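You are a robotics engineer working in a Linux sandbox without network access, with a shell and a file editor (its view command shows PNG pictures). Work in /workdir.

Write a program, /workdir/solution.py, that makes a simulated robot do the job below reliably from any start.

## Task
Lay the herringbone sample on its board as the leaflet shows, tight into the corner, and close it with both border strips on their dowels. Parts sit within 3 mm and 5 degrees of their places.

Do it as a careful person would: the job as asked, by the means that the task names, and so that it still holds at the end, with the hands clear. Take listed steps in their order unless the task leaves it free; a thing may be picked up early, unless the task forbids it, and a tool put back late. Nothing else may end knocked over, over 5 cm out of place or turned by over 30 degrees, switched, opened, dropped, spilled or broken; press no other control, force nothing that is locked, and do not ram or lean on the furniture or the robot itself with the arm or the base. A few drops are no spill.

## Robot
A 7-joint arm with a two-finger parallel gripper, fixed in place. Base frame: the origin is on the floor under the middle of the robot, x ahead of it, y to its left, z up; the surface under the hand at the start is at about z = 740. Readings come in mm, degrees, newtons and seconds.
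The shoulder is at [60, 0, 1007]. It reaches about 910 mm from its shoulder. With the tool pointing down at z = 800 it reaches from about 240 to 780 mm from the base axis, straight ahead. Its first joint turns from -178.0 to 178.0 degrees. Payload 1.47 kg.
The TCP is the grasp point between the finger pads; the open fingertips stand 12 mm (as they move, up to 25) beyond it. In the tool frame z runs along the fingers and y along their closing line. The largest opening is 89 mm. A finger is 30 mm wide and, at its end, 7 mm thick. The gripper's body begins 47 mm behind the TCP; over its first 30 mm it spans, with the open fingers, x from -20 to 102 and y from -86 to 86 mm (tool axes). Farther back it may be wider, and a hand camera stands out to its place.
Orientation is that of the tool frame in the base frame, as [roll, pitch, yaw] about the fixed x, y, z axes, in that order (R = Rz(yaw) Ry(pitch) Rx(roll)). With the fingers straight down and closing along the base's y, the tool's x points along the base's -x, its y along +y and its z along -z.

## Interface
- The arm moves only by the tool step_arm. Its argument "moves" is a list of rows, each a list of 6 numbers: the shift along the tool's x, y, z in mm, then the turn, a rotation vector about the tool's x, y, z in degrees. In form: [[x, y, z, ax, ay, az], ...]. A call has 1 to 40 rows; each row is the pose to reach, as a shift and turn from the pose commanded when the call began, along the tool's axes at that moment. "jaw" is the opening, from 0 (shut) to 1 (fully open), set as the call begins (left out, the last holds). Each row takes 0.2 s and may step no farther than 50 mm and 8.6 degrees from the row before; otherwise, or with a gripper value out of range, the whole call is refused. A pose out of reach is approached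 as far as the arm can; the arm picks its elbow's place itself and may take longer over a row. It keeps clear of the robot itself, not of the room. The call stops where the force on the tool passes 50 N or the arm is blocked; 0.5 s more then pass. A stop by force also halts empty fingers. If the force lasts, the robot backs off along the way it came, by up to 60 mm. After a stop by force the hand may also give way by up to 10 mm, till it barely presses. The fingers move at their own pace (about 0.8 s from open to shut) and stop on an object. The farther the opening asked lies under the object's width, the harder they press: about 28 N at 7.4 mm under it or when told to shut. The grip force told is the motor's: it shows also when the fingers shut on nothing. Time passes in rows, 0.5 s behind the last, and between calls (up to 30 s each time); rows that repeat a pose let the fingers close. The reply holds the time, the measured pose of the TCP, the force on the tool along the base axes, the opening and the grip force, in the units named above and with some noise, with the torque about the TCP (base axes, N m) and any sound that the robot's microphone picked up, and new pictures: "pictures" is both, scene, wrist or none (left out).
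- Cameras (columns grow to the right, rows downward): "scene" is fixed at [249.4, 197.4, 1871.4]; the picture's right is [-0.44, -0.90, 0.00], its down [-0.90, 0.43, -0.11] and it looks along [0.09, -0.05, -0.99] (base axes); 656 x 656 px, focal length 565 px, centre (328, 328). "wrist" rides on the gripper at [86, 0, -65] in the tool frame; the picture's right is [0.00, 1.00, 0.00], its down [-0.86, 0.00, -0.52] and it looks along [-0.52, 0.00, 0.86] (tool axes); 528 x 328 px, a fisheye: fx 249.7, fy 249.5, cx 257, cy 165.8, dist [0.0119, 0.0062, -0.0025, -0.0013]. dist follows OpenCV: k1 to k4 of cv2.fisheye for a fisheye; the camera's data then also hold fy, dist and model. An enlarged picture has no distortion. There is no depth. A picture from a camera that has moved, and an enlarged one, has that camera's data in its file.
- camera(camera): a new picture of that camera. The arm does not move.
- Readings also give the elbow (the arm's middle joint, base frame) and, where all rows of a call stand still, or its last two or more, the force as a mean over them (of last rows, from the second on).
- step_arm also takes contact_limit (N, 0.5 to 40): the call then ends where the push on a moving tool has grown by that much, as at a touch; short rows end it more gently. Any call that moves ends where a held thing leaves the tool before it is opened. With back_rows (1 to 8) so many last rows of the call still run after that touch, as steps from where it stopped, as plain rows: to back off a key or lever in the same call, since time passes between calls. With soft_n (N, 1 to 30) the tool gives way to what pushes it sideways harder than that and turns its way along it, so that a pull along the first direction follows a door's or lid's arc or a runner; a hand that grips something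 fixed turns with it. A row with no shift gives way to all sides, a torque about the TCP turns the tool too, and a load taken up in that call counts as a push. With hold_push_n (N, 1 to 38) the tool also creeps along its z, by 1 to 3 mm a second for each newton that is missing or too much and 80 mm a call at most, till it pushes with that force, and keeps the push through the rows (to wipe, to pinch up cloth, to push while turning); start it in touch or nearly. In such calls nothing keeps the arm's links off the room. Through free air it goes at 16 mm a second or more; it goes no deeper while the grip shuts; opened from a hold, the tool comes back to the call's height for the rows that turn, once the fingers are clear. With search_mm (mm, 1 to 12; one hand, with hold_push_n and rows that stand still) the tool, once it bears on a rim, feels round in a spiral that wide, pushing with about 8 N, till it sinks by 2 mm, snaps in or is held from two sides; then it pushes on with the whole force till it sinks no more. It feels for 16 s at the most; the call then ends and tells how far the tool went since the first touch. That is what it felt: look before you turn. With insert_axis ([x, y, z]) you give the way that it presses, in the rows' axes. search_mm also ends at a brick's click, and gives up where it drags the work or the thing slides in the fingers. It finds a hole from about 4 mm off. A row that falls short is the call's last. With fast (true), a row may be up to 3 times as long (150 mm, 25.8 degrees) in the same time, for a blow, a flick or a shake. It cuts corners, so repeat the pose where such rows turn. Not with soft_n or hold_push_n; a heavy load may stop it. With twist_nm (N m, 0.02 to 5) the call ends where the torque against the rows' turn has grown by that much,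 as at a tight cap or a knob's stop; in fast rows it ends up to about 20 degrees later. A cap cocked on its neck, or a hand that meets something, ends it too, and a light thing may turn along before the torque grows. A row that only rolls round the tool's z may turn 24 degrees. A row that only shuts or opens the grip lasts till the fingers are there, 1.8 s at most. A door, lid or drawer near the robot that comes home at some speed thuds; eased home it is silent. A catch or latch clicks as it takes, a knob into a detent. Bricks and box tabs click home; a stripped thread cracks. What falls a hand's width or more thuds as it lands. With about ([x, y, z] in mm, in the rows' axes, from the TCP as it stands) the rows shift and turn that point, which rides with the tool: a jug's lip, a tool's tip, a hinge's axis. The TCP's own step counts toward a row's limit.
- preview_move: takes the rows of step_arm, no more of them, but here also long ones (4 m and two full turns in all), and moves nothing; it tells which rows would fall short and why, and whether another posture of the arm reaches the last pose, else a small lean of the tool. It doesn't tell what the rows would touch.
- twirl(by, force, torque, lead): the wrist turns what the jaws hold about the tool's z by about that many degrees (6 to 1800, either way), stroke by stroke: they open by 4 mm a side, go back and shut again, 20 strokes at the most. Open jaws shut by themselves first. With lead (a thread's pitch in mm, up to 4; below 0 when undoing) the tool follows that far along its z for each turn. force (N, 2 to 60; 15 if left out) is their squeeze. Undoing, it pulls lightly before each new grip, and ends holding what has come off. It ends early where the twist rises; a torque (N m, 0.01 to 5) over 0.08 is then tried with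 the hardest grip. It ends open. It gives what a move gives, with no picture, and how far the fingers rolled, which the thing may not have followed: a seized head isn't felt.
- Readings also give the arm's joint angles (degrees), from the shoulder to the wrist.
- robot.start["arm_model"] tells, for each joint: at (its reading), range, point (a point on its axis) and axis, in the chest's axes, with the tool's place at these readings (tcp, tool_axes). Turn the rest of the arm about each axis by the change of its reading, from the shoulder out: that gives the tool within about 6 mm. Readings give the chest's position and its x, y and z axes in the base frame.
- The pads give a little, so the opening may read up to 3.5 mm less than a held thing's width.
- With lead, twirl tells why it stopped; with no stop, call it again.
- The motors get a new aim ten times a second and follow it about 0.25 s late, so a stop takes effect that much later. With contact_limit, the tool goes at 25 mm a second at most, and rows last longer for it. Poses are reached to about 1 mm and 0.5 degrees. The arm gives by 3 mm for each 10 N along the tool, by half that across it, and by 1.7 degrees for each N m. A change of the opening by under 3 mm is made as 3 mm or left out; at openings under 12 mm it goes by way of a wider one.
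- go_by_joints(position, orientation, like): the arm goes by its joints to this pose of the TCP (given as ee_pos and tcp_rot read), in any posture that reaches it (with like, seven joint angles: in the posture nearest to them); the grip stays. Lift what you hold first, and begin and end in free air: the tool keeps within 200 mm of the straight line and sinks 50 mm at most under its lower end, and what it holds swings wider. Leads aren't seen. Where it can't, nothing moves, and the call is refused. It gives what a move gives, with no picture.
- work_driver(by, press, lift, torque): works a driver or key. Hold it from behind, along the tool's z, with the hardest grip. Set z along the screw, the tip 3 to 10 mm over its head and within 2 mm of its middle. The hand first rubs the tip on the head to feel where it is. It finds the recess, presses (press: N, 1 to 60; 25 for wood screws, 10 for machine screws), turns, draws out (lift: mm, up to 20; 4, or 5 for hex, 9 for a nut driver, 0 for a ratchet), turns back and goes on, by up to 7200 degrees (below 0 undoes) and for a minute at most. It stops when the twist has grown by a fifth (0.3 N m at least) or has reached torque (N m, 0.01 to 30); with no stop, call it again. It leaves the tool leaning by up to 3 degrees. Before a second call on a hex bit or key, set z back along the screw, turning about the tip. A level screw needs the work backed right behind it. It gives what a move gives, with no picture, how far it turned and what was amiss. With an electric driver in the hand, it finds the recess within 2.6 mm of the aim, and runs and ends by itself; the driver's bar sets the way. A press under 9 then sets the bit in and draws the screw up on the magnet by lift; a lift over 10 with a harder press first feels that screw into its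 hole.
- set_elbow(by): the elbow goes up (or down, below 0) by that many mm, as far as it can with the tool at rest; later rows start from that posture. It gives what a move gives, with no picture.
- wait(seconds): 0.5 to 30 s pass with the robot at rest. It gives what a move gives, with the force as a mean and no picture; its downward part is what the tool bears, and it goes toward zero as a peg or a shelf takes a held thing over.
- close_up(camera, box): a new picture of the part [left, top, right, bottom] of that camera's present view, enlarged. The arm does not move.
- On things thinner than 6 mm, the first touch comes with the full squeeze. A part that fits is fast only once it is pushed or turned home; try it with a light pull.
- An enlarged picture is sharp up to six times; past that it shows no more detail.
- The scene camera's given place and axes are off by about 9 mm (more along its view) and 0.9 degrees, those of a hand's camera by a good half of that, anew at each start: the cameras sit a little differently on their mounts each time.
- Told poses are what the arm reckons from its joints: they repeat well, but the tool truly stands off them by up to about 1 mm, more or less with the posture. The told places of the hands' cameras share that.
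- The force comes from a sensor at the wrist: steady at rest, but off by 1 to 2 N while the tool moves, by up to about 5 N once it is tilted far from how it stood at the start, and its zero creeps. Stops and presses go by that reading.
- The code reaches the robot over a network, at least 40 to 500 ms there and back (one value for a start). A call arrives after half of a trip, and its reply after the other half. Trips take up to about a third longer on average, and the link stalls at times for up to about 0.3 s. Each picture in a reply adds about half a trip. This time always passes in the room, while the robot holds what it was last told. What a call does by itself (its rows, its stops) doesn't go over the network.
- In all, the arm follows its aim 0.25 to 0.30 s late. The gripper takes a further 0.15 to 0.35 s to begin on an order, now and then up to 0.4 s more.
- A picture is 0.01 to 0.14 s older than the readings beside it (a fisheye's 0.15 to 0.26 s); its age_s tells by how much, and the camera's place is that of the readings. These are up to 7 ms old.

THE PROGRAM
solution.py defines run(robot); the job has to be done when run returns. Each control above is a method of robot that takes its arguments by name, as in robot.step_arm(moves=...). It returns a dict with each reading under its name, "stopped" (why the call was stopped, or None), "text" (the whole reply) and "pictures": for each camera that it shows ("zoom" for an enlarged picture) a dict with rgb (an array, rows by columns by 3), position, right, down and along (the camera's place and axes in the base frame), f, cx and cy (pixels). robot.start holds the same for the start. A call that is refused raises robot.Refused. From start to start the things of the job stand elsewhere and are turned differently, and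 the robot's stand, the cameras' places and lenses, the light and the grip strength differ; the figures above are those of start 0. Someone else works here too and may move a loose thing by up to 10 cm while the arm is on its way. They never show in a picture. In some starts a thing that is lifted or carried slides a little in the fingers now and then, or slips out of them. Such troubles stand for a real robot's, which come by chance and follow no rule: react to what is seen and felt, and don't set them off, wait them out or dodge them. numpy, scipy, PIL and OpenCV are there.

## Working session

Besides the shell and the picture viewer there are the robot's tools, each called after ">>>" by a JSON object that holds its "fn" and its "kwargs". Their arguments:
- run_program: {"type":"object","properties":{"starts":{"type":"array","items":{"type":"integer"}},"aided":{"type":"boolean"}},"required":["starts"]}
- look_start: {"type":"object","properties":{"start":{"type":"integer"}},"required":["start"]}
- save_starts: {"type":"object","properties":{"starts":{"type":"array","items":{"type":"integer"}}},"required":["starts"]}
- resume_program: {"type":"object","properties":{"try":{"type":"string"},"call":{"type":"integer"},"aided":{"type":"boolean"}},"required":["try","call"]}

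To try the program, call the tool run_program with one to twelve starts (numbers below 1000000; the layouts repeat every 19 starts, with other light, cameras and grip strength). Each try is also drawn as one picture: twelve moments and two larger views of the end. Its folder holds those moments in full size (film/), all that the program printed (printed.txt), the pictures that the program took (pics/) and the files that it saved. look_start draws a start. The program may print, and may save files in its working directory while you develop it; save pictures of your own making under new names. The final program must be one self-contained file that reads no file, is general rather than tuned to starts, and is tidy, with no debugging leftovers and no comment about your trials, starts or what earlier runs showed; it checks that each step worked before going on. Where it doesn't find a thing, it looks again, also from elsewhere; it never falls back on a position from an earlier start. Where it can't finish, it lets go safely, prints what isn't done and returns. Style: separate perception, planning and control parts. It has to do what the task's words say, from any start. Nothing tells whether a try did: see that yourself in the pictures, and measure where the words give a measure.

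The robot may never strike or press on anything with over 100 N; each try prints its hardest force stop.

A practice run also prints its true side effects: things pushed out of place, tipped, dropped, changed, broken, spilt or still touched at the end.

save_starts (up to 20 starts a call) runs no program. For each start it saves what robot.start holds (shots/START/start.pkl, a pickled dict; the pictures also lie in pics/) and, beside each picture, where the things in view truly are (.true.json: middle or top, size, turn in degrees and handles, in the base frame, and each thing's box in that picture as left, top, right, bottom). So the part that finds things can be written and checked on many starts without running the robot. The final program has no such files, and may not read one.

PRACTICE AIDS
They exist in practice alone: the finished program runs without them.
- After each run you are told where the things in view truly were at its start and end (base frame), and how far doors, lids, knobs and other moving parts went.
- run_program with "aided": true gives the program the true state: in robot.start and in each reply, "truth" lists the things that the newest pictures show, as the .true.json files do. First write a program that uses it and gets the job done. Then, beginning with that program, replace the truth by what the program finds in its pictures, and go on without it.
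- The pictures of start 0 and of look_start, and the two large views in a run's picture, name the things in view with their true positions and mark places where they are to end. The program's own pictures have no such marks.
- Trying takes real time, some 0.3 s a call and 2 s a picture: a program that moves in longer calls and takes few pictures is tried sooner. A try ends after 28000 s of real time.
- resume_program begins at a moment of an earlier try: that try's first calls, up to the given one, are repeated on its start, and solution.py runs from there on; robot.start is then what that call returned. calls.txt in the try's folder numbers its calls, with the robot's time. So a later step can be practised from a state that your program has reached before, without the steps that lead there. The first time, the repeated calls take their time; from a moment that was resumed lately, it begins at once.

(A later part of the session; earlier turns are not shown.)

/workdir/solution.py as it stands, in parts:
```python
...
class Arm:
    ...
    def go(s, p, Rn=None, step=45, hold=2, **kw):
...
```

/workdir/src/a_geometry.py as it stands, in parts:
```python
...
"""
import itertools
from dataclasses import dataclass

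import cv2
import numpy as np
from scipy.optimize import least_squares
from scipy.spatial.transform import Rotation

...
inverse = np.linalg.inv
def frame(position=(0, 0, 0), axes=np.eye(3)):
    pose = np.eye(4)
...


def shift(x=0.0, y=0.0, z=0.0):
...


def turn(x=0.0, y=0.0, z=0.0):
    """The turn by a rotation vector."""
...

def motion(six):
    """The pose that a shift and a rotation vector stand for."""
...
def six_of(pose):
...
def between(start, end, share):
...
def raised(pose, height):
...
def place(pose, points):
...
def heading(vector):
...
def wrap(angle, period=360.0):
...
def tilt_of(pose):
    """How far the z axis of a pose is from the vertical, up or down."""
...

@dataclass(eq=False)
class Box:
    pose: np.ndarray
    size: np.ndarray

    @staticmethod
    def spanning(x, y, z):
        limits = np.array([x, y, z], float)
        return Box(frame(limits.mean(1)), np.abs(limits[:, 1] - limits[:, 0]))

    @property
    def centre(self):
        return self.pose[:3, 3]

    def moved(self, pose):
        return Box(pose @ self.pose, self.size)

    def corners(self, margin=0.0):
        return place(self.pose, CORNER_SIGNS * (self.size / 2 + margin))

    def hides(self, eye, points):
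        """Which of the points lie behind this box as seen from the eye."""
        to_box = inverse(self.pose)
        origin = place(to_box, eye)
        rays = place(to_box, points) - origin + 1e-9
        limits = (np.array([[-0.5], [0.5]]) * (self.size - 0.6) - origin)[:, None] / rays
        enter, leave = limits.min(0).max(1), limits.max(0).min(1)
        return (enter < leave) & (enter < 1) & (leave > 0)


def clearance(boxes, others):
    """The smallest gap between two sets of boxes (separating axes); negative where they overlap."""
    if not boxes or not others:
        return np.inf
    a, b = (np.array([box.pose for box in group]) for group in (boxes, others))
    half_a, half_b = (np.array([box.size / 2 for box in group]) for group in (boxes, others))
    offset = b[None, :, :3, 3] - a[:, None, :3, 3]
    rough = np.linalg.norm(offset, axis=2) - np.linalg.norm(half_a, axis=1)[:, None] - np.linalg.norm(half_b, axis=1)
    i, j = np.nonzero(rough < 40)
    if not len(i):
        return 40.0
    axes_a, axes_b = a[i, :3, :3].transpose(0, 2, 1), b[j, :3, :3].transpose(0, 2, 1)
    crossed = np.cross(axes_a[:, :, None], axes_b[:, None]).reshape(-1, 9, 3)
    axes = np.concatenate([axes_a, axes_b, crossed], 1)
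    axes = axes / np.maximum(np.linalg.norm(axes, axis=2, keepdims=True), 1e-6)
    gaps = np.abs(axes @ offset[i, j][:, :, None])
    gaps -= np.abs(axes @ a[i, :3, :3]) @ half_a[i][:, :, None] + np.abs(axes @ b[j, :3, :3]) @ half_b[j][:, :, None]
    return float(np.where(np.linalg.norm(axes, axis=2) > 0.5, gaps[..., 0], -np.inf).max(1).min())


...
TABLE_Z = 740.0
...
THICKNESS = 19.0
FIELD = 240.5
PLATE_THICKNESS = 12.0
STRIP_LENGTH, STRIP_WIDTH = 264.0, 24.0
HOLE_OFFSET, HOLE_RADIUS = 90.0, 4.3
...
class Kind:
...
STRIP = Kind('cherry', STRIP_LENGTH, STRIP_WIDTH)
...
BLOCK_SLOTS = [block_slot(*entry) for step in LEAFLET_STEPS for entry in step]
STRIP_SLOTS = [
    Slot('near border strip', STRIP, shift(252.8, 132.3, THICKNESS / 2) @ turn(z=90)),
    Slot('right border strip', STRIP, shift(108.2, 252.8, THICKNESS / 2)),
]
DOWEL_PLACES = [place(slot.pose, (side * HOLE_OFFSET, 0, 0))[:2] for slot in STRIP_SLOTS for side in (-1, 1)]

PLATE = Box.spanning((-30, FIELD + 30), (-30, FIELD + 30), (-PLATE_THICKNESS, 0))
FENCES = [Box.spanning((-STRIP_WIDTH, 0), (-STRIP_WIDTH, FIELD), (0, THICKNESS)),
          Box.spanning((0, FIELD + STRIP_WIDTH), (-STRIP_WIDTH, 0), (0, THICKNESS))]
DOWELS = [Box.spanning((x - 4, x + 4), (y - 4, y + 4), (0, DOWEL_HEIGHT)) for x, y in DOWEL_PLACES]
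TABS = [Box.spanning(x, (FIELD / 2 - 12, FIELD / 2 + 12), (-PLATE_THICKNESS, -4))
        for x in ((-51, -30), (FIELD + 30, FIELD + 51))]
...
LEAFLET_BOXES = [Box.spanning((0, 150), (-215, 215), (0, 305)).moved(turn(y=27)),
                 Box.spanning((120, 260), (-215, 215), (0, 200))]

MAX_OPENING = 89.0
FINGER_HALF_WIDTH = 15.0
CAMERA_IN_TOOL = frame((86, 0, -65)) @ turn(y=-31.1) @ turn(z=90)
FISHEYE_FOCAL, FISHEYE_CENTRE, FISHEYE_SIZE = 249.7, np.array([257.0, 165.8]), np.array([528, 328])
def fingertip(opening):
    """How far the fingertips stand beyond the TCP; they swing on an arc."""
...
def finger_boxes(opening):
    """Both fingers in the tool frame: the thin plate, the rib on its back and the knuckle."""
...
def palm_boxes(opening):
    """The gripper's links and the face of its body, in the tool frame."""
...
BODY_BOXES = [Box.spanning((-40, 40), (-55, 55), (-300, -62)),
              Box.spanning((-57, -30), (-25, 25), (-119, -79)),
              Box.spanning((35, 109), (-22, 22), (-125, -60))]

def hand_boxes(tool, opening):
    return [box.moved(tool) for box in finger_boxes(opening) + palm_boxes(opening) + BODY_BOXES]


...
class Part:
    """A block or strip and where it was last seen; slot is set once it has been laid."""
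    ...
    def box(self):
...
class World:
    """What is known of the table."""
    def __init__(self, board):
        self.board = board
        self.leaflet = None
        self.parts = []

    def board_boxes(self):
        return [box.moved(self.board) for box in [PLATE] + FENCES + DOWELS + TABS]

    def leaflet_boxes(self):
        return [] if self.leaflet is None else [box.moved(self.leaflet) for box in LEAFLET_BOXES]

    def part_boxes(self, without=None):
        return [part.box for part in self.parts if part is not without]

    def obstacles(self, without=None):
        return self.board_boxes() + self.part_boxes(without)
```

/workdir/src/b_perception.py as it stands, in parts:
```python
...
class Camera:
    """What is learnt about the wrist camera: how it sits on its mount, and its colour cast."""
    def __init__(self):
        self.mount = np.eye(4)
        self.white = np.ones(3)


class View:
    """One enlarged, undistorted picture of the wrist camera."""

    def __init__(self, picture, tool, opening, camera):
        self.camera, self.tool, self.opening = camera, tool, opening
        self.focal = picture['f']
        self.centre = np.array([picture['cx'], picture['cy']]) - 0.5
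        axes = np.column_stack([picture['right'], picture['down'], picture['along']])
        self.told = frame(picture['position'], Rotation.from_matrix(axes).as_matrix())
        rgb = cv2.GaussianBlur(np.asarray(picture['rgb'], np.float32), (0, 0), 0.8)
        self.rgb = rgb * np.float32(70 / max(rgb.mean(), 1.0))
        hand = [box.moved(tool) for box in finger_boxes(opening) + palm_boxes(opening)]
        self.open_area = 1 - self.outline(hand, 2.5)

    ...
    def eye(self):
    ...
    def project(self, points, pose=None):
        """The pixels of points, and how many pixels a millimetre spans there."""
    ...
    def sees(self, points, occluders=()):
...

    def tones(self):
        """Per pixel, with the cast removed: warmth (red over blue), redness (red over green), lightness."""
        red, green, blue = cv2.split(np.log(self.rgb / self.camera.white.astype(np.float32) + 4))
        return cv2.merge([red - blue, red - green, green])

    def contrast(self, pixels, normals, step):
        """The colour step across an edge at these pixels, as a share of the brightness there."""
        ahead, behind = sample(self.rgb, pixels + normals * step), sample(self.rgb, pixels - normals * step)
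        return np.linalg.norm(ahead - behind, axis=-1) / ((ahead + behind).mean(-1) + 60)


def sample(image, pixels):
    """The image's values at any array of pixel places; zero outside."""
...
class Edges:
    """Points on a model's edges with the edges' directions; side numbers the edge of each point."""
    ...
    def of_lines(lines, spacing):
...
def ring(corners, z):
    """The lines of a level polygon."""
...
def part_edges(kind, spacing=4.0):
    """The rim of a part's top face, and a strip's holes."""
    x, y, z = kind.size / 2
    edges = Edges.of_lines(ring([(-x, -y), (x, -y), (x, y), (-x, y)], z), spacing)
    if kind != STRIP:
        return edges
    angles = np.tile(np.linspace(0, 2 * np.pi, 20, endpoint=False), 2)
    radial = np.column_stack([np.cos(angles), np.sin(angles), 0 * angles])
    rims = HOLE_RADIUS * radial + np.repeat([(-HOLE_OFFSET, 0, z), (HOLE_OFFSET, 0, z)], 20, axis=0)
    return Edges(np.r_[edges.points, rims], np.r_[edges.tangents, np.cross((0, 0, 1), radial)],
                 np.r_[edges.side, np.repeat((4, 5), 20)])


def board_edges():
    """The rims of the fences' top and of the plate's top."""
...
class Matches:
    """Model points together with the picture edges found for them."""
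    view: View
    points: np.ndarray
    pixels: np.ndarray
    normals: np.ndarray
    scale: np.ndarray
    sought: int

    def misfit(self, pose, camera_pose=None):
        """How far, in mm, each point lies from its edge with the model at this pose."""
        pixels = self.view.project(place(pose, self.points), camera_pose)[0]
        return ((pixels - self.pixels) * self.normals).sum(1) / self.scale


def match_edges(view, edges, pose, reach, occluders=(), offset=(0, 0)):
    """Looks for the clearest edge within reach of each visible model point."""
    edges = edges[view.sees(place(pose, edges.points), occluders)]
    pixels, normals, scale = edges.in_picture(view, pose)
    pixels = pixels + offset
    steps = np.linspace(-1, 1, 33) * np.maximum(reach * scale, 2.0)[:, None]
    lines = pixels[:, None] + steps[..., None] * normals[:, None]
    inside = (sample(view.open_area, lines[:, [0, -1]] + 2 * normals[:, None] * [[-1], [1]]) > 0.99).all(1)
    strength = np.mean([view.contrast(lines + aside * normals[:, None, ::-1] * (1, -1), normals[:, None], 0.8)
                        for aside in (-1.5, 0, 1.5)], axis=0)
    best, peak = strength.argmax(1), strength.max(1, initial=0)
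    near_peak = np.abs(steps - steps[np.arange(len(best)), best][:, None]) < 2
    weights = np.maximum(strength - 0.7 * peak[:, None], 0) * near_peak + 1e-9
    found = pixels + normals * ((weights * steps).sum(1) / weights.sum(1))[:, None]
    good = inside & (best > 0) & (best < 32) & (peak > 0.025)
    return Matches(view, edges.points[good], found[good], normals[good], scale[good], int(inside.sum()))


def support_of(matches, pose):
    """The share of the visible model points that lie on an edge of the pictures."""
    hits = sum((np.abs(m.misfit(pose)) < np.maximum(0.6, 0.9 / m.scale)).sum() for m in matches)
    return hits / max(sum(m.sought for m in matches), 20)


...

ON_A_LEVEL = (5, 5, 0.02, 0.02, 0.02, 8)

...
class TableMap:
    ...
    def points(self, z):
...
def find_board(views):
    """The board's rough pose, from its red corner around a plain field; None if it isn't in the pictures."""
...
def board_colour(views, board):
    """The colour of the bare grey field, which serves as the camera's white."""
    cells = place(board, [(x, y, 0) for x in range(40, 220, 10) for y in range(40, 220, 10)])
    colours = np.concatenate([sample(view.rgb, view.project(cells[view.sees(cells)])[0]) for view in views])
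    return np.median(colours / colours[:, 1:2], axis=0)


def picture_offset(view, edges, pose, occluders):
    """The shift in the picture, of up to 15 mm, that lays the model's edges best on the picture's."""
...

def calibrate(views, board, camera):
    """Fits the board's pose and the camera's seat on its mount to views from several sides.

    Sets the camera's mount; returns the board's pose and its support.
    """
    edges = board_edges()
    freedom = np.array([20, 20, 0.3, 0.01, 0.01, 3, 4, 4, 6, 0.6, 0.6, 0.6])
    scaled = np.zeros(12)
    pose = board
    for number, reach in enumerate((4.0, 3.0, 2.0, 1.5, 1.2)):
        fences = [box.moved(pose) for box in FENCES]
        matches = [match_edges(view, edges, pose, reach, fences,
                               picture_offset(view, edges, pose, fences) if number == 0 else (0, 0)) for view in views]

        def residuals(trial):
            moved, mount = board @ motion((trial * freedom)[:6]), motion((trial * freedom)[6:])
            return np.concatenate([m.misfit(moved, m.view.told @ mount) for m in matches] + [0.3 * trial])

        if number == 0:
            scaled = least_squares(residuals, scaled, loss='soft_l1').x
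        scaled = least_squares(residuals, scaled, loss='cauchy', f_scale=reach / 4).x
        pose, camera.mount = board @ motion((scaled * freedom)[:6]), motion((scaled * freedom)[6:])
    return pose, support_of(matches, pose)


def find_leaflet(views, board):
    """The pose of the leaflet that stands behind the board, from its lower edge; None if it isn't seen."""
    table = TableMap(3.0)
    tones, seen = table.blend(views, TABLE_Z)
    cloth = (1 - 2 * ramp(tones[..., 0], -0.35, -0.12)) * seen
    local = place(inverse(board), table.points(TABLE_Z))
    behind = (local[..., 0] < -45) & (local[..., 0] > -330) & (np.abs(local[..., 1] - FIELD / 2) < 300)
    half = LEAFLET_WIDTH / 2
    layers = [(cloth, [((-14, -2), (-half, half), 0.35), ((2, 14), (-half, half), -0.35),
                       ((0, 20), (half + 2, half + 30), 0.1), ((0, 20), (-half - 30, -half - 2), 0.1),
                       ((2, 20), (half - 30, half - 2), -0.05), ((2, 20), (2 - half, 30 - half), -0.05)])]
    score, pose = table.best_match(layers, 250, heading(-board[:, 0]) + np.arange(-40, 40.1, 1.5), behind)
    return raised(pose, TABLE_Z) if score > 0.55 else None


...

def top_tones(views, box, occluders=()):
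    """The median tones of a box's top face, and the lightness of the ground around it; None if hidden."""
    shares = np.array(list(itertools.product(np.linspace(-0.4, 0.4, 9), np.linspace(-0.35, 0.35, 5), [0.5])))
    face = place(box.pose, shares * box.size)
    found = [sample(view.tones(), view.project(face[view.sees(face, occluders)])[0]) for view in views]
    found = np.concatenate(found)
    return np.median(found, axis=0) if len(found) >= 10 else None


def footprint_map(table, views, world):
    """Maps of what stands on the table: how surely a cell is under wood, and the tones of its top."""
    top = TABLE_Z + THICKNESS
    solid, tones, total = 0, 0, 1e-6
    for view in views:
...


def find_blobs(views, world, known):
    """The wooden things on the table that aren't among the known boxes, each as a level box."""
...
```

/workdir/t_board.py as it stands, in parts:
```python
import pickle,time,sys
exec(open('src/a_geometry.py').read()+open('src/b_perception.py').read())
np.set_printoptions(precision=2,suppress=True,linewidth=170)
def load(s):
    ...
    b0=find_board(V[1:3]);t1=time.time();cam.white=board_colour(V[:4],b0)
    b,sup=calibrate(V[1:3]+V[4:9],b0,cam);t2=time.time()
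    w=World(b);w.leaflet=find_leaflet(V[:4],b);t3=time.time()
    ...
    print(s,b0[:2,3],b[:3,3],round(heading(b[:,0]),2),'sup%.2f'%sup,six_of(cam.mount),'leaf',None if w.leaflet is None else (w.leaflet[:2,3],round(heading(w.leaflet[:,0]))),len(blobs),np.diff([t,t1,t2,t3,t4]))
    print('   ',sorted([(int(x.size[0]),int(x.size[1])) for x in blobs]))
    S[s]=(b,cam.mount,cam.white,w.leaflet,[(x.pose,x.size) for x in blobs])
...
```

View /workdir/start0/pics/000_scene.png

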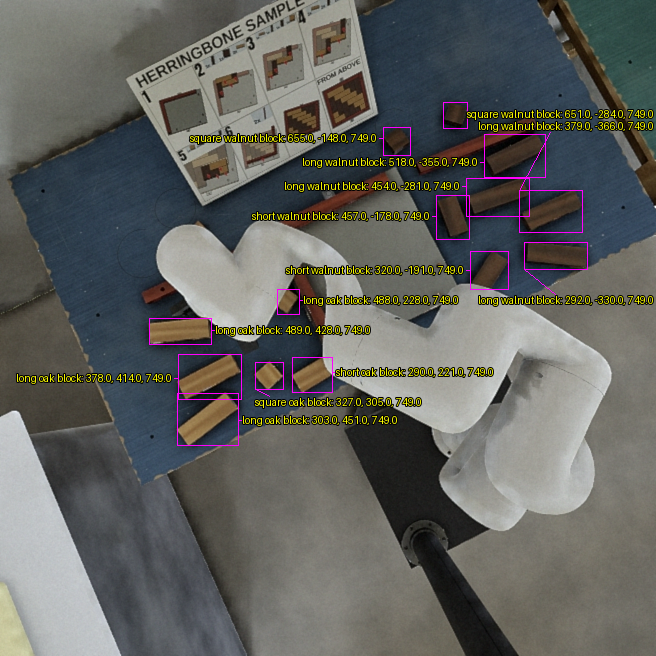

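```bash
cd /workdir && cat > t_show.py <<'EOF'
from t_board import *
s=int(sys.argv[1]); idx=[int(x) for x in sys.argv[2].split(',')]
d,cam,V=load(s)
ims=[np.asarray(d['views'][i]['rgb'],np.uint8) for i in idx]
while len(ims)%3: ims.append(ims[0]*0)
im=np.vstack([np.hstack(ims[i:i+3]) for i in range(0,len(ims),3)])
cv2.imwrite('v/show.png',im[...,::-1])
for i in idx: print(i,d['views'][i].get('tag'),V[i].focal,V[i].eye,V[i].tool[:3,3])
EOF
python3 t_show.py 106 0,1,2,3,4,5,6,7,8; cat runs/007_start106/solution.py | sed -n 45,100p
```

```text
0 survey 280.1 [ 503.9  420.3 1137.4] [ 452.5  420.  1041.6]
1 survey 280.1 [ 503.   140.4 1137.9] [ 451.7  139.9 1042.1]
2 survey 280.1 [ 502.4 -140.2 1137.3] [ 451.3 -140.2 1041.4]
3 survey 280.1 [ 503.7 -419.7 1138. ] [ 452.3 -419.7 1042.1]
4 board 381.2 [ 400.7  -72.8 1077.4] [400.5   1.1 998.2]
5 board 381.2 [ 523.9   49.8 1077.4] [449.4  50.1 998.3]
6 board 378.7 [ 400.7  173.  1077. ] [400.5  99.  998. ]
7 close 316.8 [329.  193.8 949.2] [328.8 107.6 883.6]
8 close 314.1 [485.2 -49.5 948.3] [398.2 -50.  883.5]
    def pose(c,yaw,pitch,d):
        R=down(yaw,pitch); return np.array(c)-R@[-.517,0,.856]*d-R@[86,0,-65],R
    def shot(tag,pts=None):
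        if pts is None:
            r=robot.close_up(camera='wrist',box=[100,0,428,328]); z=dict(r['pictures']['zoom']); z.update(P=a.P,R=a.R,truth=r.get('truth'))
        else: z=a.zoom(pts)
        z.update(tag=tag,w=a.r['gripper_width'],q=a.r['joint angles']); out.append(z)
        for t in z['truth'] or []: truth[(t['name'],tuple(t['centre']))]=t
    p,R=pose([460,140,740],0,25,400)
    a.joints(p,R,[20,-30,0,140,0,60,20])
    for y in (420,140,-140,-420):
        a.go(*pose([460,y,740],0,25,400),hold=3); shot('survey')
    for yaw in (-90,0,90):
        a.go(*pose([400,50,760],yaw,10,340),hold=3); shot('board',box([400,50,760],190))
    a.go(*pose([330,80,760],90,0,220),hold=3); shot('close',box([330,80,760],130))
    a.go(*pose([370,-50,760],0,0,220),hold=3); shot('close',box([370,-50,760],130))
    T=[t for t in truth.values() if t['centre'][0]<560]
    T=[t for t in T if 'walnut' in t['name']][:2]+[t for t in T if 'strip' in t['name']][:1]
    for t in T:
        c=np.array(t['centre'])+[0,0,10];az=np.degrees(np.arctan2(c[1],c[0]-60));yaw=(t['yaw']-az+90)%180-90+az
        a.go(c+[0,0,120],down(0));a.go(c+[0,0,75],down(yaw),jaw=.65,hold=3);shot('hover',box(c,85));a.go(c+[0,0,120],down(0))
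    pickle.dump(dict(views=out,truth=list(truth.values())), open('data.pkl', 'wb'))
```

View /workdir/v/show.png

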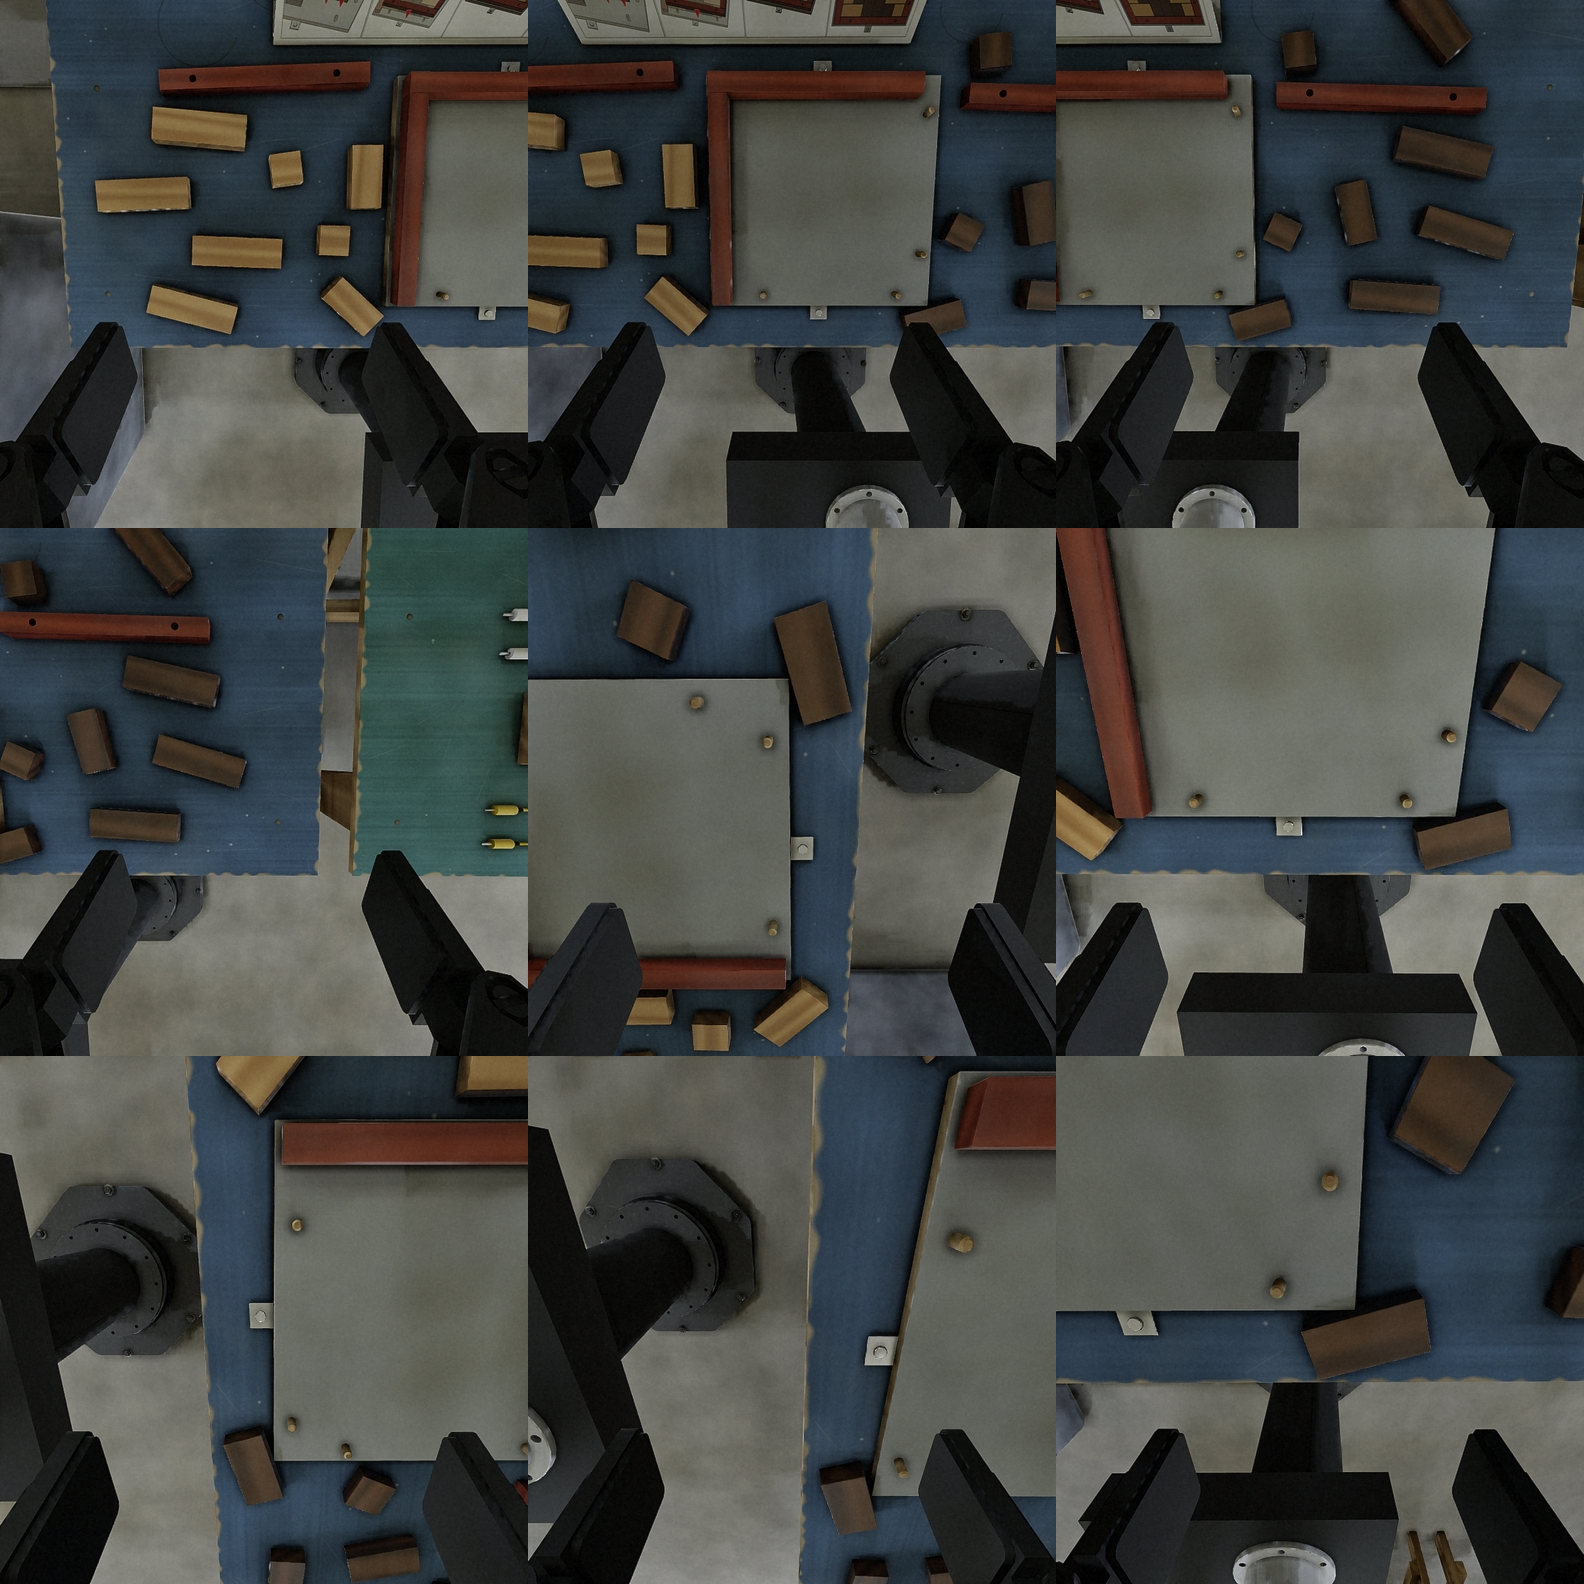

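```bash
cd /workdir && python3 - <<'EOF'
import re
s=open('src/b_perception.py').read()
s=s.replace('''    view: View
    points: np.ndarray
    pixels: np.ndarray
    normals: np.ndarray
    scale: np.ndarray
    sought: int
''','''    view: View
    points: np.ndarray
    side: np.ndarray
    pixels: np.ndarray
    normals: np.ndarray
    scale: np.ndarray
    sides_sought: np.ndarray
''')
s=s.replace('''    return Matches(view, edges.points[good], found[good], normals[good], scale[good], int(inside.sum()))
''','''    return Matches(view, edges.points[good], edges.side[good], found[good], normals[good], scale[good],
                   edges.side[inside])
''')
a=s.index('def support_of');b=s.index('ON_A_LEVEL =')
s=s[:a]+'''@dataclass
class Fit:
    """A fitted pose, and for each side of the model how many points were in sight and how many lie on an edge."""
    pose: np.ndarray
    sought: np.ndarray
    hits: np.ndarray

    @staticmethod
    def of(matches, pose):
        on_edge = [m.side[np.abs(m.misfit(pose)) < np.maximum(0.6, 0.9 / m.scale)] for m in matches]
        return Fit(pose, *(np.bincount(np.concatenate(sides), minlength=12)
                           for sides in ([m.sides_sought for m in matches], on_edge)))

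    @property
    def support(self):
        return self.hits.sum() / max(self.sought.sum(), 20)


def solve(misfit, unknowns, tolerance):
    """Robust least squares for unknowns that are expected to be of about size one."""
    identity = np.eye(len(unknowns))
    for _ in range(5):
        errors = misfit(unknowns)
        slopes = np.column_stack([misfit(unknowns + 1e-3 * axis) - errors for axis in identity]) / 1e-3
        weighted = slopes.T / (1 + (errors / tolerance) ** 2)
        unknowns = unknowns - np.linalg.solve(weighted @ slopes + 0.3 * identity, weighted @ errors + 0.3 * unknowns)
    return unknowns


def fit_edges(views, edges, pose, freedom, reaches, occluders=()):
    """Moves a model onto the pictures' edges; freedom is the spread allowed along and about its own axes."""
    def posed(unknowns):
        return pose @ motion(unknowns * freedom)

    unknowns = np.zeros(6)
    for reach in reaches:
        matches = [match_edges(view, edges, posed(unknowns), reach, occluders) for view in views]
        unknowns = solve(lambda trial: np.concatenate([m.misfit(posed(trial)) for m in matches]), unknowns, reach / 4)
    return Fit.of([match_edges(view, edges, posed(unknowns), 2.0, occluders) for view in views], posed(unknowns))


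'''+s[b:]
s=s.replace('ON_A_LEVEL = (5, 5, 0.02, 0.02, 0.02, 8)','ON_A_LEVEL = (5, 5, 0, 0, 0, 8)')
a=s.index('def calibrate');b=s.index('def find_leaflet')
s=s[:a]+'''def calibrate(views, board, camera):
    """Fits the board's pose and the camera's seat on its mount to views from several sides.

    Sets the camera's mount and returns the board's fit.
    """
    def posed(unknowns):
        return (board @ motion(unknowns[:6] * (20, 20, 0, 0, 0, 3)), motion(unknowns[6:] * (4, 4, 6, 0.6, 0.6, 0.6)))

    def misfit(unknowns):
        pose, mount = posed(unknowns)
        return np.concatenate([m.misfit(pose, m.view.told @ mount) for m in matches])

    edges, unknowns = board_edges(), np.zeros(12)
    pose, camera.mount = posed(unknowns)
    for first, reach in zip((True, False, False, False, False), (4.0, 3.0, 2.0, 1.5, 1.2)):
        fences = [box.moved(pose) for box in FENCES]
        matches = [match_edges(view, edges, pose, reach, fences,
                               picture_offset(view, edges, pose, fences) if first else (0, 0)) for view in views]
        if first:
            unknowns = solve(misfit, unknowns, 5.0)
        unknowns = solve(misfit, unknowns, reach / 4)
        pose, camera.mount = posed(unknowns)
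    return Fit.of(matches, pose)


'''+s[b:]
open('src/b_perception.py','w').write(s)
s=open('src/a_geometry.py').read().replace('from scipy.optimize import least_squares\n','')
open('src/a_geometry.py','w').write(s)
s=open('t_board.py').read().replace("b,sup=calibrate(V[1:3]+V[4:9],b0,cam)","f=calibrate(V[1:3]+V[4:7],b0,cam);b,sup=f.pose,f.support").replace("    print('   ',sorted","    0 and print('   ',sorted")
open('t_board.py','w').write(s)
EOF
python3 t_board.py
python3 - <<'EOF'
import pickle,glob,numpy as np
S=set()
for f in sorted(glob.glob('/workdir/shots/*/start.pkl')):
    d=pickle.load(open(f,'rb')); S.add(str(d['chest position']))
print(S); print([k for k in d]); print([(j['range']) for j in d['arm_model']['joints']] if 'joints' in d['arm_model'] else d['arm_model'])
EOF
```

```text
100 [568.25 103.25] [574.89 100.54 752.  ] -179.93 sup0.77 [ 4.65  1.34  0.43  0.72 -0.15  0.5 ] leaf (array([703., -47.]), 2) 25 [1.11 0.3  0.56 0.83]
101 [711.33 155.13] [723.   150.14 752.  ] 179.96 sup0.77 [ 5.64 -1.78 -5.9   0.49  0.39 -0.2 ] leaf (array([805., 175.]), 6) 20 [1.14 0.2  0.55 0.88]
102 [670.25 148.25] [675.62 151.32 752.  ] -179.95 sup0.76 [-1.59 -0.47 -9.78 -0.37  0.16  0.03] leaf (array([784.,  58.]), -7) 22 [1.14 0.22 0.56 0.84]
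103 [622.25  49.25] [626.37  49.62 752.  ] 179.89 sup0.88 [ 0.74 -5.04  2.73 -0.12 -0.32  0.19] leaf (array([754.,  34.]), -7) 22 [1.11 0.23 0.56 0.83]
104 [678.33 149.13] [675.48 150.28 752.  ] 179.99 sup0.92 [ 2.15  0.57  3.23  0.02 -0.17 -0.36] leaf None 23 [1.15 0.21 0.58 0.84]
105 [529.25 202.25] [525.19 201.04 752.  ] 179.98 sup0.75 [ 1.52  0.53  4.41 -0.39  0.19  0.05] leaf (array([640.,  43.]), -6) 24 [1.21 0.27 0.58 0.87]
106 [679.25 199.25] [675.72 200.65 752.  ] 179.99 sup0.80 [-0.93  3.2   5.12 -0.04 -0.09  0.  ] leaf (array([748., 178.]), 0) 22 [1.23 0.22 0.59 0.91]
107 [523.25 151.25] [525.89 150.41 752.  ] 179.97 sup0.74 [-0.87 -5.22  5.09 -0.36  0.32  0.48] leaf (array([619.,  46.]), -3) 21 [1.5  0.38 0.76 1.13]
108 [520.25 196.25] [524.79 200.56 752.  ] 179.96 sup0.83 [-0.57 -3.92  2.01  0.04 -0.31 -0.05] leaf (array([622.,  25.]), 0) 24 [1.31 0.29 0.62 0.9 ]
12 [523.25 151.25] [521.18 150.13 752.  ] -179.7 sup0.39 [ 6.87  9.02  2.39  1.21 -0.64  0.21] leaf (array([619.,  46.]), -2) 23 [1.25 0.29 0.67 0.88]
{'[-0.1, -0.1, 1006.8]', '[0.1, 0.0, 1007.1]', '[-0.0, 0.0, 1007.1]', '[0.1, -0.2, 1006.9]', '[0.0, -0.1, 1006.9]', '[0.0, -0.1, 1007.2]', '[-0.0, 0.1, 1007.0]', '[0.0, -0.0, 1007.0]', '[0.0, 0.0, 1007.0]', '[0.0, 0.2, 1007.0]', '[0.2, -0.0, 1007.1]', '[0.1, -0.1, 1006.9]', '[0.1, 0.0, 1006.9]', '[-0.0, -0.1, 1007.0]', '[-0.1, 0.0, 1006.8]', '[-0.1, 0.0, 1006.9]', '[0.0, 0.2, 1007.1]', '[0.0, 0.1, 1006.8]', '[0.0, 0.1, 1007.0]', '[-0.0, -0.0, 1006.9]', '[-0.0, -0.2, 1007.0]', '[-0.0, 0.0, 1007.0]', '[-0.2, -0.1, 1007.1]', '[-0.0, -0.1, 1006.9]', '[0.1, -0.0, 1007.0]', '[-0.1, 0.0, 1007.0]', '[-0.1, 0.1, 1006.9]', '[-0.3, 0.1, 1007.1]', '[-0.1, 0.2, 1006.9]', '[-0.1, 0.2, 1007.1]', '[0.0, 0.1, 1007.1]', '[0.1, -0.0, 1006.9]', '[0.1, 0.1, 1006.8]', '[0.1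, -0.1, 1007.0]', '[0.1, 0.1, 1006.9]'}
['stopped', 'text', 'time', 'ee_pos', 'tcp_rot', 'force', 'ft_torque', 'gripper_width', 'grip_force', 'joint angles', 'elbow', 'chest position', 'chest axes', 'pictures', 'arm_model']
{'at': [-98.47, -47.59, 63.85, 121.82, 41.67, 85.45, 131.39], 'range': [[-175.0, 175.0], [-116.0, 118.0], [-175.0, 175.0], [-3.0, 181.0], [-175.0, 175.0], [-95.0, 178.0], [-175.0, 175.0]], 'point': [[60.0, 0.0, 0.0], [60.0, 0.0, 0.0], [91.9, 214.0, 197.6], [136.2, 191.6, 214.7], [403.8, -33.7, 245.3], [403.8, -33.7, 245.3], [454.1, -90.7, 148.3]], 'axis': [[0.0, 0.0, 1.0], [0.9891, -0.1473, 0.0], [0.1087, 0.7303, 0.6744], [0.5251, 0.5339, -0.6628], [0.6598, -0.7472, -0.0791], [0.7496, 0.6619, -0.0001], [0.0002, -0.0003, -1.0]], 'slides': [False, False, False, False, False, False, False], 'tcp': [454.2, -90.7, -1.5], 'tool_axes': [[-1.0, -0.001, -0.0002], [-0.001, 1.0, -0.0003], [0.0002, -0.0003, -1.0]]}
```

```bash
cd /workdir && cat > t_ident.py <<'EOF'
from t_board import *
S=pickle.load(open('cal.pkl','rb'))
def all_edges(kind,spacing=4.0):
    x,y,z=kind.size/2; c=[(-x,-y),(x,-y),(x,y),(-x,y)]
    return Edges.of_lines(ring(c,z)+ring(c,-z),spacing)
def ground(view,box):
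    x,y,z=box.size/2+14
    pts=Edges.of_lines(ring([(-x,-y),(x,-y),(x,y),(-x,y)],-THICKNESS/2),5).points
    p=place(box.pose,pts);p=p[view.sees(p,[box])]
    t=sample(view.tones(),view.project(p)[0]); t=t[t[:,0]<-0.2]
    return np.median(t[:,2]) if len(t)>5 else np.nan
rows=[];err={0:[],1:[]};junk=[]
for s in (100,101,102,103,104,105,106,107,108):
    d,cam,V=load(s);b,cam.mount,cam.white,leaf,blobs=S[s]
    T=d['truth']
    for pose,size in blobs:
        box=Box(pose,size)
        t=min(T,key=lambda t:np.linalg.norm(np.array(t['centre'][:2])-pose[:2,3]))
        dist=np.linalg.norm(np.array(t['centre'][:2])-pose[:2,3])
        L=min((40,80,120,264),key=lambda l:abs(l+2-size[0]));kind=STRIP if L==264 else Kind('oak',L)
        vs=sorted([v for v in V[:4] if v.sees(box.corners()).all()],key=lambda v:np.linalg.norm(v.eye-box.centre))[:2]
        if not vs: 
            if dist<10: print(s,'unseen',t['name'],t['centre'])
            continue
        res=[]
        for m in (0,1):
            own=Box(pose,kind.size)
            if m==0: f=fit_edges(vs,part_edges(kind),pose,ON_A_LEVEL,(5,3,2))
            else:
                f=Fit(pose,0,0)
                for r in (5,3,2): f=fit_edges(vs,all_edges(kind),f.pose,ON_A_LEVEL,(r,),[Box(f.pose,kind.size)])
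            res.append(f)
            if dist<10: err[m].append((np.linalg.norm(f.pose[:2,3]-t['centre'][:2]),abs(wrap(heading(f.pose[:,0])-t['yaw'],90)),f.support,'oak' in t['name']))
        if dist>=10: junk.append((s,pose[:2,3].round(),size[:2].round(),round(res[0].support,2),round(res[1].support,2)));continue
        bx=Box(res[0].pose,kind.size);tt=top_tones(vs[:1],bx)
        rows.append((t['name'].split()[1],tt[0],tt[1],tt[2]-ground(vs[0],bx),size[0]-L,size[1]-kind.width))
for m in (0,1):
    e=np.array(err[m])
    for o in (0,1):
        q=e[e[:,3]==o];print(m,o,len(q),'pos',np.percentile(q[:,0],[50,90,100]),'yaw',np.percentile(q[:,1],[50,90,100]),'sup',np.percentile(q[:,2],[0,5,50]))
for w in ('oak','walnut','border'):
    a=np.array([r[1:] for r in rows if r[0]==w]);a=np.c_[a,a[:,0]-2*a[:,1]];print(w,len(a),np.nanmin(a,0),np.nanmedian(a,0),np.nanmax(a,0))
for j in junk:
    if j[3]>.3 or j[4]>.3: print(j)
EOF
python3 t_ident.py
```

```text
100 unseen short oak block [380.0, 249.0, 749.0]
100 unseen short walnut block [382.0, -313.0, 749.0]
100 unseen short walnut block [312.0, -312.0, 749.0]
103 unseen long oak block [414.0, 293.0, 749.0]
104 unseen long oak block [409.0, 537.0, 749.0]
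105 unseen short oak block [352.0, 311.0, 749.0]
107 unseen long walnut block [407.0, -279.0, 749.0]
108 unseen square oak block [404.0, 279.0, 749.0]
108 unseen short oak block [319.0, 292.0, 749.0]
108 unseen short oak block [229.0, 292.0, 749.0]
108 unseen long walnut block [332.0, -282.0, 749.0]
0 0 63 pos [0.71 1.73 2.79] yaw [0.25 0.51 1.97] sup [0.52 0.6  0.95]
0 1 62 pos [0.95 1.71 2.54] yaw [0.28 0.6  0.86] sup [0.55 0.64 0.97]
1 0 63 pos [0.72 1.76 9.88] yaw [0.27 0.54 1.68] sup [0.49 0.63 0.8 ]
1 1 62 pos [0.95 1.73 2.91] yaw [0.27 0.5  1.39] sup [0.55 0.67 0.81]
oak 62 [ 0.48  0.17  0.55 -0.5   0.18  0.06] [0.6  0.23 0.73 4.36 4.51 0.14] [ 0.71  0.28  0.93 11.31  7.08  0.19]
walnut 63 [ 0.3   0.19 -0.26 -3.04 -5.47 -0.11] [ 0.46  0.26 -0.01  0.26 -0.01 -0.04] [ 0.66  0.34  0.26  5.43  3.48 -0.  ]Traceback (most recent call last):
  File "/workdir/t_ident.py", line 42, in <module>
    a=np.array([r[1:] for r in rows if r[0]==w]);a=np.c_[a,a[:,0]-2*a[:,1]];print(w,len(a),np.nanmin(a,0),np.nanmedian(a,0),np.nanmax(a,0))
                                                           ~^^^^^
IndexError: too many indices for array: array is 1-dimensional, but 2 were indexed
```

```bash
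cd /workdir && python3 - <<'EOF'
s=open('src/b_perception.py').read()
s=s.replace('''        self.mount = np.eye(4)
        self.white = np.ones(3)
''','''        self.mount = np.eye(4)
        self.white = np.ones(3)

    def tones(self, rgb):
        """Colours, with the cast removed, as warmth (red over blue), redness (red over green) and lightness."""
        red, green, blue = np.moveaxis(np.log(rgb / self.white.astype(np.float32) + 4), -1, 0)
        return np.stack([red - blue, red - green, green], -1)
''')
a=s.index('    def tones(self):');b=s.index('    def contrast')
s=s[:a]+'''    def tones(self):
        return self.camera.tones(self.rgb)

    def colours(self, points, occluders=()):
        """The colours of those points that are in sight."""
        return sample(self.rgb, self.project(points[self.sees(points, occluders)])[0])

'''+s[b:]
s=s.replace("np.concatenate([sample(view.rgb, view.project(cells[view.sees(cells)])[0]) for view in views])","np.concatenate([view.colours(cells) for view in views])")
s=s.replace("np.repeat((4, 5), 20)","np.repeat((5, 7), 20)")
s=s.replace('''"""The rim of a part's top face, and a strip's holes."""''','''"""The rim of a part's top face, and a strip's holes; odd sides tell where it lies along its length."""''')
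s=s.replace('''        return self.hits.sum() / max(self.sought.sum(), 20)
''','''        return self.hits.sum() / max(self.sought.sum(), 20)

    @property
    def firm(self):
        """Whether the pose is pinned down both ways, with no side in sight that lacks its edge."""
        in_sight = self.sought >= 5
        return (in_sight[0::2].any() and in_sight[1::2].any() and self.support > 0.6
                and (self.hits >= 0.4 * self.sought)[in_sight].all())
''')
s=s.replace('''ON_A_LEVEL = (5, 5, 0, 0, 0, 8)''','''def refit(views, part, freedom, trials, occluders=()):
    """Fits a part from each of the trial motions in turn; the best firm fit, or None."""
    edges, best = part_edges(part.kind), None
    for trial in trials:
        fit = fit_edges(views, edges, part.pose @ motion(trial), freedom, (5.0, 3.0, 1.5), occluders)
        if fit.firm and (best is None or fit.support > best.support):
            best = fit
        if best is not None and best.support > 0.85:
            break
    return best


def trial_motions(**choices):
    """All combinations of the given shifts and turns, the smallest first."""
    axes = [choices.get(name, (0,)) for name in ('x', 'y', 'z', 'roll', 'pitch', 'yaw')]
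    return sorted(itertools.product(*axes), key=np.linalg.norm)


ON_A_LEVEL = (5, 5, 0, 0, 0, 8)
IN_THE_HAND = (8, 0.5, 5, 0.5, 8, 0.5)
UNMOVED = trial_motions()
NUDGED = trial_motions(x=(0, -7, 7), y=(0, -7, 7), yaw=(0, -7, 7))
SLID = trial_motions(x=(0, -7, 7, -14, 14, -21, 21), z=(0, -6), pitch=(0, -9, 9, -18, 18))''')
a=s.index('def top_tones');b=s.index('def footprint_map')
s=s[:a]+'''def best_views(views, box):
    """The two views that show a box most fully and from nearest."""
    worth = {view: view.sees(box.corners()).mean() / np.linalg.norm(view.eye - box.centre) for view in views}
    return sorted(views, key=worth.get, reverse=True)[:2]


def top_face(box):
    return place(box.pose, box.size * list(itertools.product(np.linspace(-0.42, 0.42, 9), (-0.3, 0, 0.3), [0.5])))


def wood_of(views, box):
    """Which wood the top of a box shows; None if it isn't wood all over, or is hidden."""
    x, y, z = box.size / 2 + (14, 14, 0)
    around = place(box.pose, Edges.of_lines(ring([(-x, -y), (x, -y), (x, y), (-x, y)], -z), 5.0).points)
    for view in views:
        top, ground = (view.camera.tones(view.colours(points)) for points in (top_face(box), around))
        if len(top) < 12:
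            continue
        warmth, redness, lightness = np.median(top, axis=0)
        if np.mean(top[:, 0] > 0.12) < 0.8:
            return None
        if redness > 0.45:
            return 'cherry'
        cloth = ground[ground[:, 0] < -0.2, 2]
        paleness = lightness - np.median(cloth) - 0.4 if len(cloth) > 5 else 0.0
        return 'oak' if paleness + 3 * (warmth - 2 * redness - 0.03) > 0 else 'walnut'
    return None


'''+s[b:]
s+='''

def identify(views, blob):
    """The part that a blob is, or None."""
    views = best_views(views, blob)
    wood = wood_of(views, blob)
    for kind in dict.fromkeys(KIT):
        if kind.wood == wood and (np.abs(blob.size - kind.size - 2) < (16, 11, 11)).all():
            fit = fit_edges(views, part_edges(kind), blob.pose, ON_A_LEVEL, (5.0, 3.0, 2.0))
            if fit.support > 0.45:
                return Part(kind, fit.pose)
    return None


def still_there(views, part):
    """Whether a part lies where it was last seen; out of sight it is taken to."""
    views = best_views(views, part.box)
    if not any(view.sees(top_face(part.box)).mean() > 0.8 for view in views):
        return True
    if wood_of(views, part.box) is None:
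        return False
    fit = fit_edges(views, part_edges(part.kind), part.pose, ON_A_LEVEL, (3.0, 2.0))
    return part.slot is not None or (fit.support > 0.45 and np.linalg.norm(fit.pose[:3, 3] - part.box.centre) < 3.5)


def take_stock(views, world):
    """Forgets the parts that have left their places and adds those that lie free on the table."""
    world.parts = [part for part in world.parts if still_there(views, part)]
    for blob in find_blobs(views, world, world.part_boxes()):
        part = identify(views, blob)
        if part is not None and part.kind in world.missing():
            world.parts.append(part)
'''
open('src/b_perception.py','w').write(s)

s=open('src/a_geometry.py').read()
s=s.replace('''DOWEL_PLACES =''','''SLOTS = BLOCK_SLOTS + STRIP_SLOTS
KIT = [slot.kind for slot in SLOTS]
DOWEL_PLACES =''')
s=s.replace('''import itertools
''','''import itertools
from collections import Counter
''')
s=s.replace('''        self.parts = []

''','''        self.parts = []
        self.spread = None

    def missing(self):
        """The kinds of the parts whose places aren't known."""
        return list((Counter(KIT) - Counter(part.kind for part in self.parts)).elements())

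    def loose(self):
        return [part for part in self.parts if part.slot is None]

    def open_slots(self):
        return [slot for slot in SLOTS if all(part.slot is not slot for part in self.parts)]

''')
s=s.replace('''MAX_OPENING = 89.0''','''SHOULDER = np.array([60.0, 0.0, 1007.0])
COLUMN = Box.spanning((-100, 125), (-70, 70), (600, 1080))

MAX_OPENING = 89.0''')
s=s.replace('''def hand_boxes(tool, opening):
    return [box.moved(tool) for box in finger_boxes(opening) + palm_boxes(opening) + BODY_BOXES]
''','''def hand_boxes(opening):
    return finger_boxes(opening) + palm_boxes(opening) + BODY_BOXES
''')
s=s.replace('''def clearance(boxes, others):''','''def moved(boxes, pose):
    return [box.moved(pose) for box in boxes]


def lowest(boxes):
    return min(box.corners()[:, 2].min() for box in boxes)


def clearance(boxes, others):''')
s=s.replace("[box.moved(self.board) for box in [PLATE] + FENCES + DOWELS + TABS]","moved([PLATE] + FENCES + DOWELS + TABS, self.board)")
s=s.replace("[box.moved(self.leaflet) for box in LEAFLET_BOXES]","moved(LEAFLET_BOXES, self.leaflet)")
s+='''
    def tall_things(self):
        return self.leaflet_boxes() + [COLUMN]

    def top(self, without=None):
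        """The height of the highest part or fence."""
        return max(box.corners()[:, 2].max() for box in self.obstacles(without))
'''
open('src/a_geometry.py','w').write(s)
s=open('src/b_perception.py').read()
s=s.replace("[box.moved(tool) for box in finger_boxes(opening) + palm_boxes(opening)]","moved(finger_boxes(opening) + palm_boxes(opening), tool)").replace("[box.moved(pose) for box in FENCES]","moved(FENCES, pose)")
open('src/b_perception.py','w').write(s)
EOF
cat > src/c_planning.py <<'EOF'


# ======================================================================================
# Planning
# ======================================================================================

DOWN = turn(x=180)
CAMERA_SLANT = 31.1
WRIST_TURN_LIMIT = 140.0
HOVER = 65.0
CARRY_CLEARANCE = 16.0
RELEASE_MARGIN = 6.0


# ---------------------------------------------------------------- reach and routes

def polar(tool):
    """A tool pose as radius, azimuth and height about the arm's first axis, yaw from the azimuth, and lean."""
    offset, axis = tool[:3, 3] - SHOULDER, np.cross((0, 0, -1), tool[:3, 2])
    swing = axis / (np.linalg.norm(axis) + 1e-9) * np.degrees(np.arccos(np.clip(-tool[2, 2], -1, 1)))
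    yaw, azimuth = heading((turn(*-swing) @ tool)[:, 0]), heading(offset)
    return np.r_[np.hypot(*offset[:2]), azimuth, tool[2, 3], wrap(yaw - azimuth), place(turn(z=-yaw), swing)[:2]]


def from_polar(values):
    radius, azimuth, height, yaw, lean_x, lean_y = values
    return (shift(*SHOULDER[:2], height) @ turn(z=azimuth) @ shift(x=radius) @ turn(z=yaw) @ turn(lean_x, lean_y)
            @ DOWN)


def in_reach(tool, margin=5.0):
    """Whether the wrist's centre lies between the folded and the stretched arm's spans."""
    axis = tool[:3, 2]
    arm = tool[:3, 3] - 246.8 * axis - SHOULDER
    span = np.hypot(arm @ axis, np.linalg.norm(np.cross(arm, axis)) - 76)
    return 134 + margin <= span <= 645 - margin


def workable(*tools):
    return all(map(in_reach, tools)) and abs(polar(tools[0])[3]) <= WRIST_TURN_LIMIT


def lifted_to(tool, boxes, height):
    """The tool raised or lowered so that the lowest of the boxes it carries is at this height."""
    return raised(tool, height - lowest(moved(boxes, tool)))


def plan_route(start, goal, carried, obstacles):
    """Poses that swing the hand about the arm's first axis to the goal, drawing in or rising as needed; or None."""
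    ends = polar(start), polar(goal)
    needed = min(12.0, *(clearance(moved(carried, tool), obstacles) - 1.5 for tool in (start, goal)))
    for rise, radius in itertools.product((0, 60, 160), (None, 560, 480, 400, 320)):
        vias = [np.r_[radius or end[0], end[1], end[2] + rise, end[3:]] for end in ends] if rise or radius else []
        stops = [ends[0]] + vias + [ends[1]]
        poses = []
        for a, b in zip(stops, stops[1:]):
            steps = np.abs(b - a) / (25, 2.5, 25, 6, 4, 4)
            poses += [from_polar(a + (b - a) * share) for share in np.linspace(0, 1, int(steps.max()) + 2)[1:]]
        if (all(in_reach(pose, 1.0) for pose in poses)
                and all(clearance(moved(carried, pose), obstacles) >= needed for pose in poses)):
            return poses
    return None


def plan_look(point, distance, yaw, slant, obstacles):
    """A tool pose whose camera looks at the point, as nearly with this yaw and slant as the arm allows; or None."""
    changes = itertools.product((0, -15, 15, -30, 30, -50, 50, -90, 90, 180), (0, -10, 10, -20, 20, 30, 40, 55))
    for more_yaw, more_slant in sorted(changes, key=lambda change: abs(change[0]) + 1.6 * abs(change[1])):
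        camera = shift(*point) @ turn(z=yaw + more_yaw) @ DOWN @ turn(y=slant + more_slant) @ turn(z=90)
        tool = camera @ shift(z=-distance) @ inverse(CAMERA_IN_TOOL)
        if (abs(slant + more_slant) <= 42 and workable(tool) and in_reach(tool, 15)
                and clearance(moved(hand_boxes(MAX_OPENING), tool), obstacles) > 25):
            return tool
    return None


# ---------------------------------------------------------------- grasps

@dataclass
class Grasp:
    """How the hand takes a part. All but relative, the tool's pose in the part's frame, are choices of the planner."""
    relative: np.ndarray
    opening: float
    skew: float
    margin: float
    cost: float


@functools.lru_cache(maxsize=None)
def grasp_choices(kind):
    """The ways to take a part across its width, the plainest first.

    A pitch or roll of the tool gains reach or room; with a skew the closing jaws turn the part.
    """
    room = kind.length / 2 - 20
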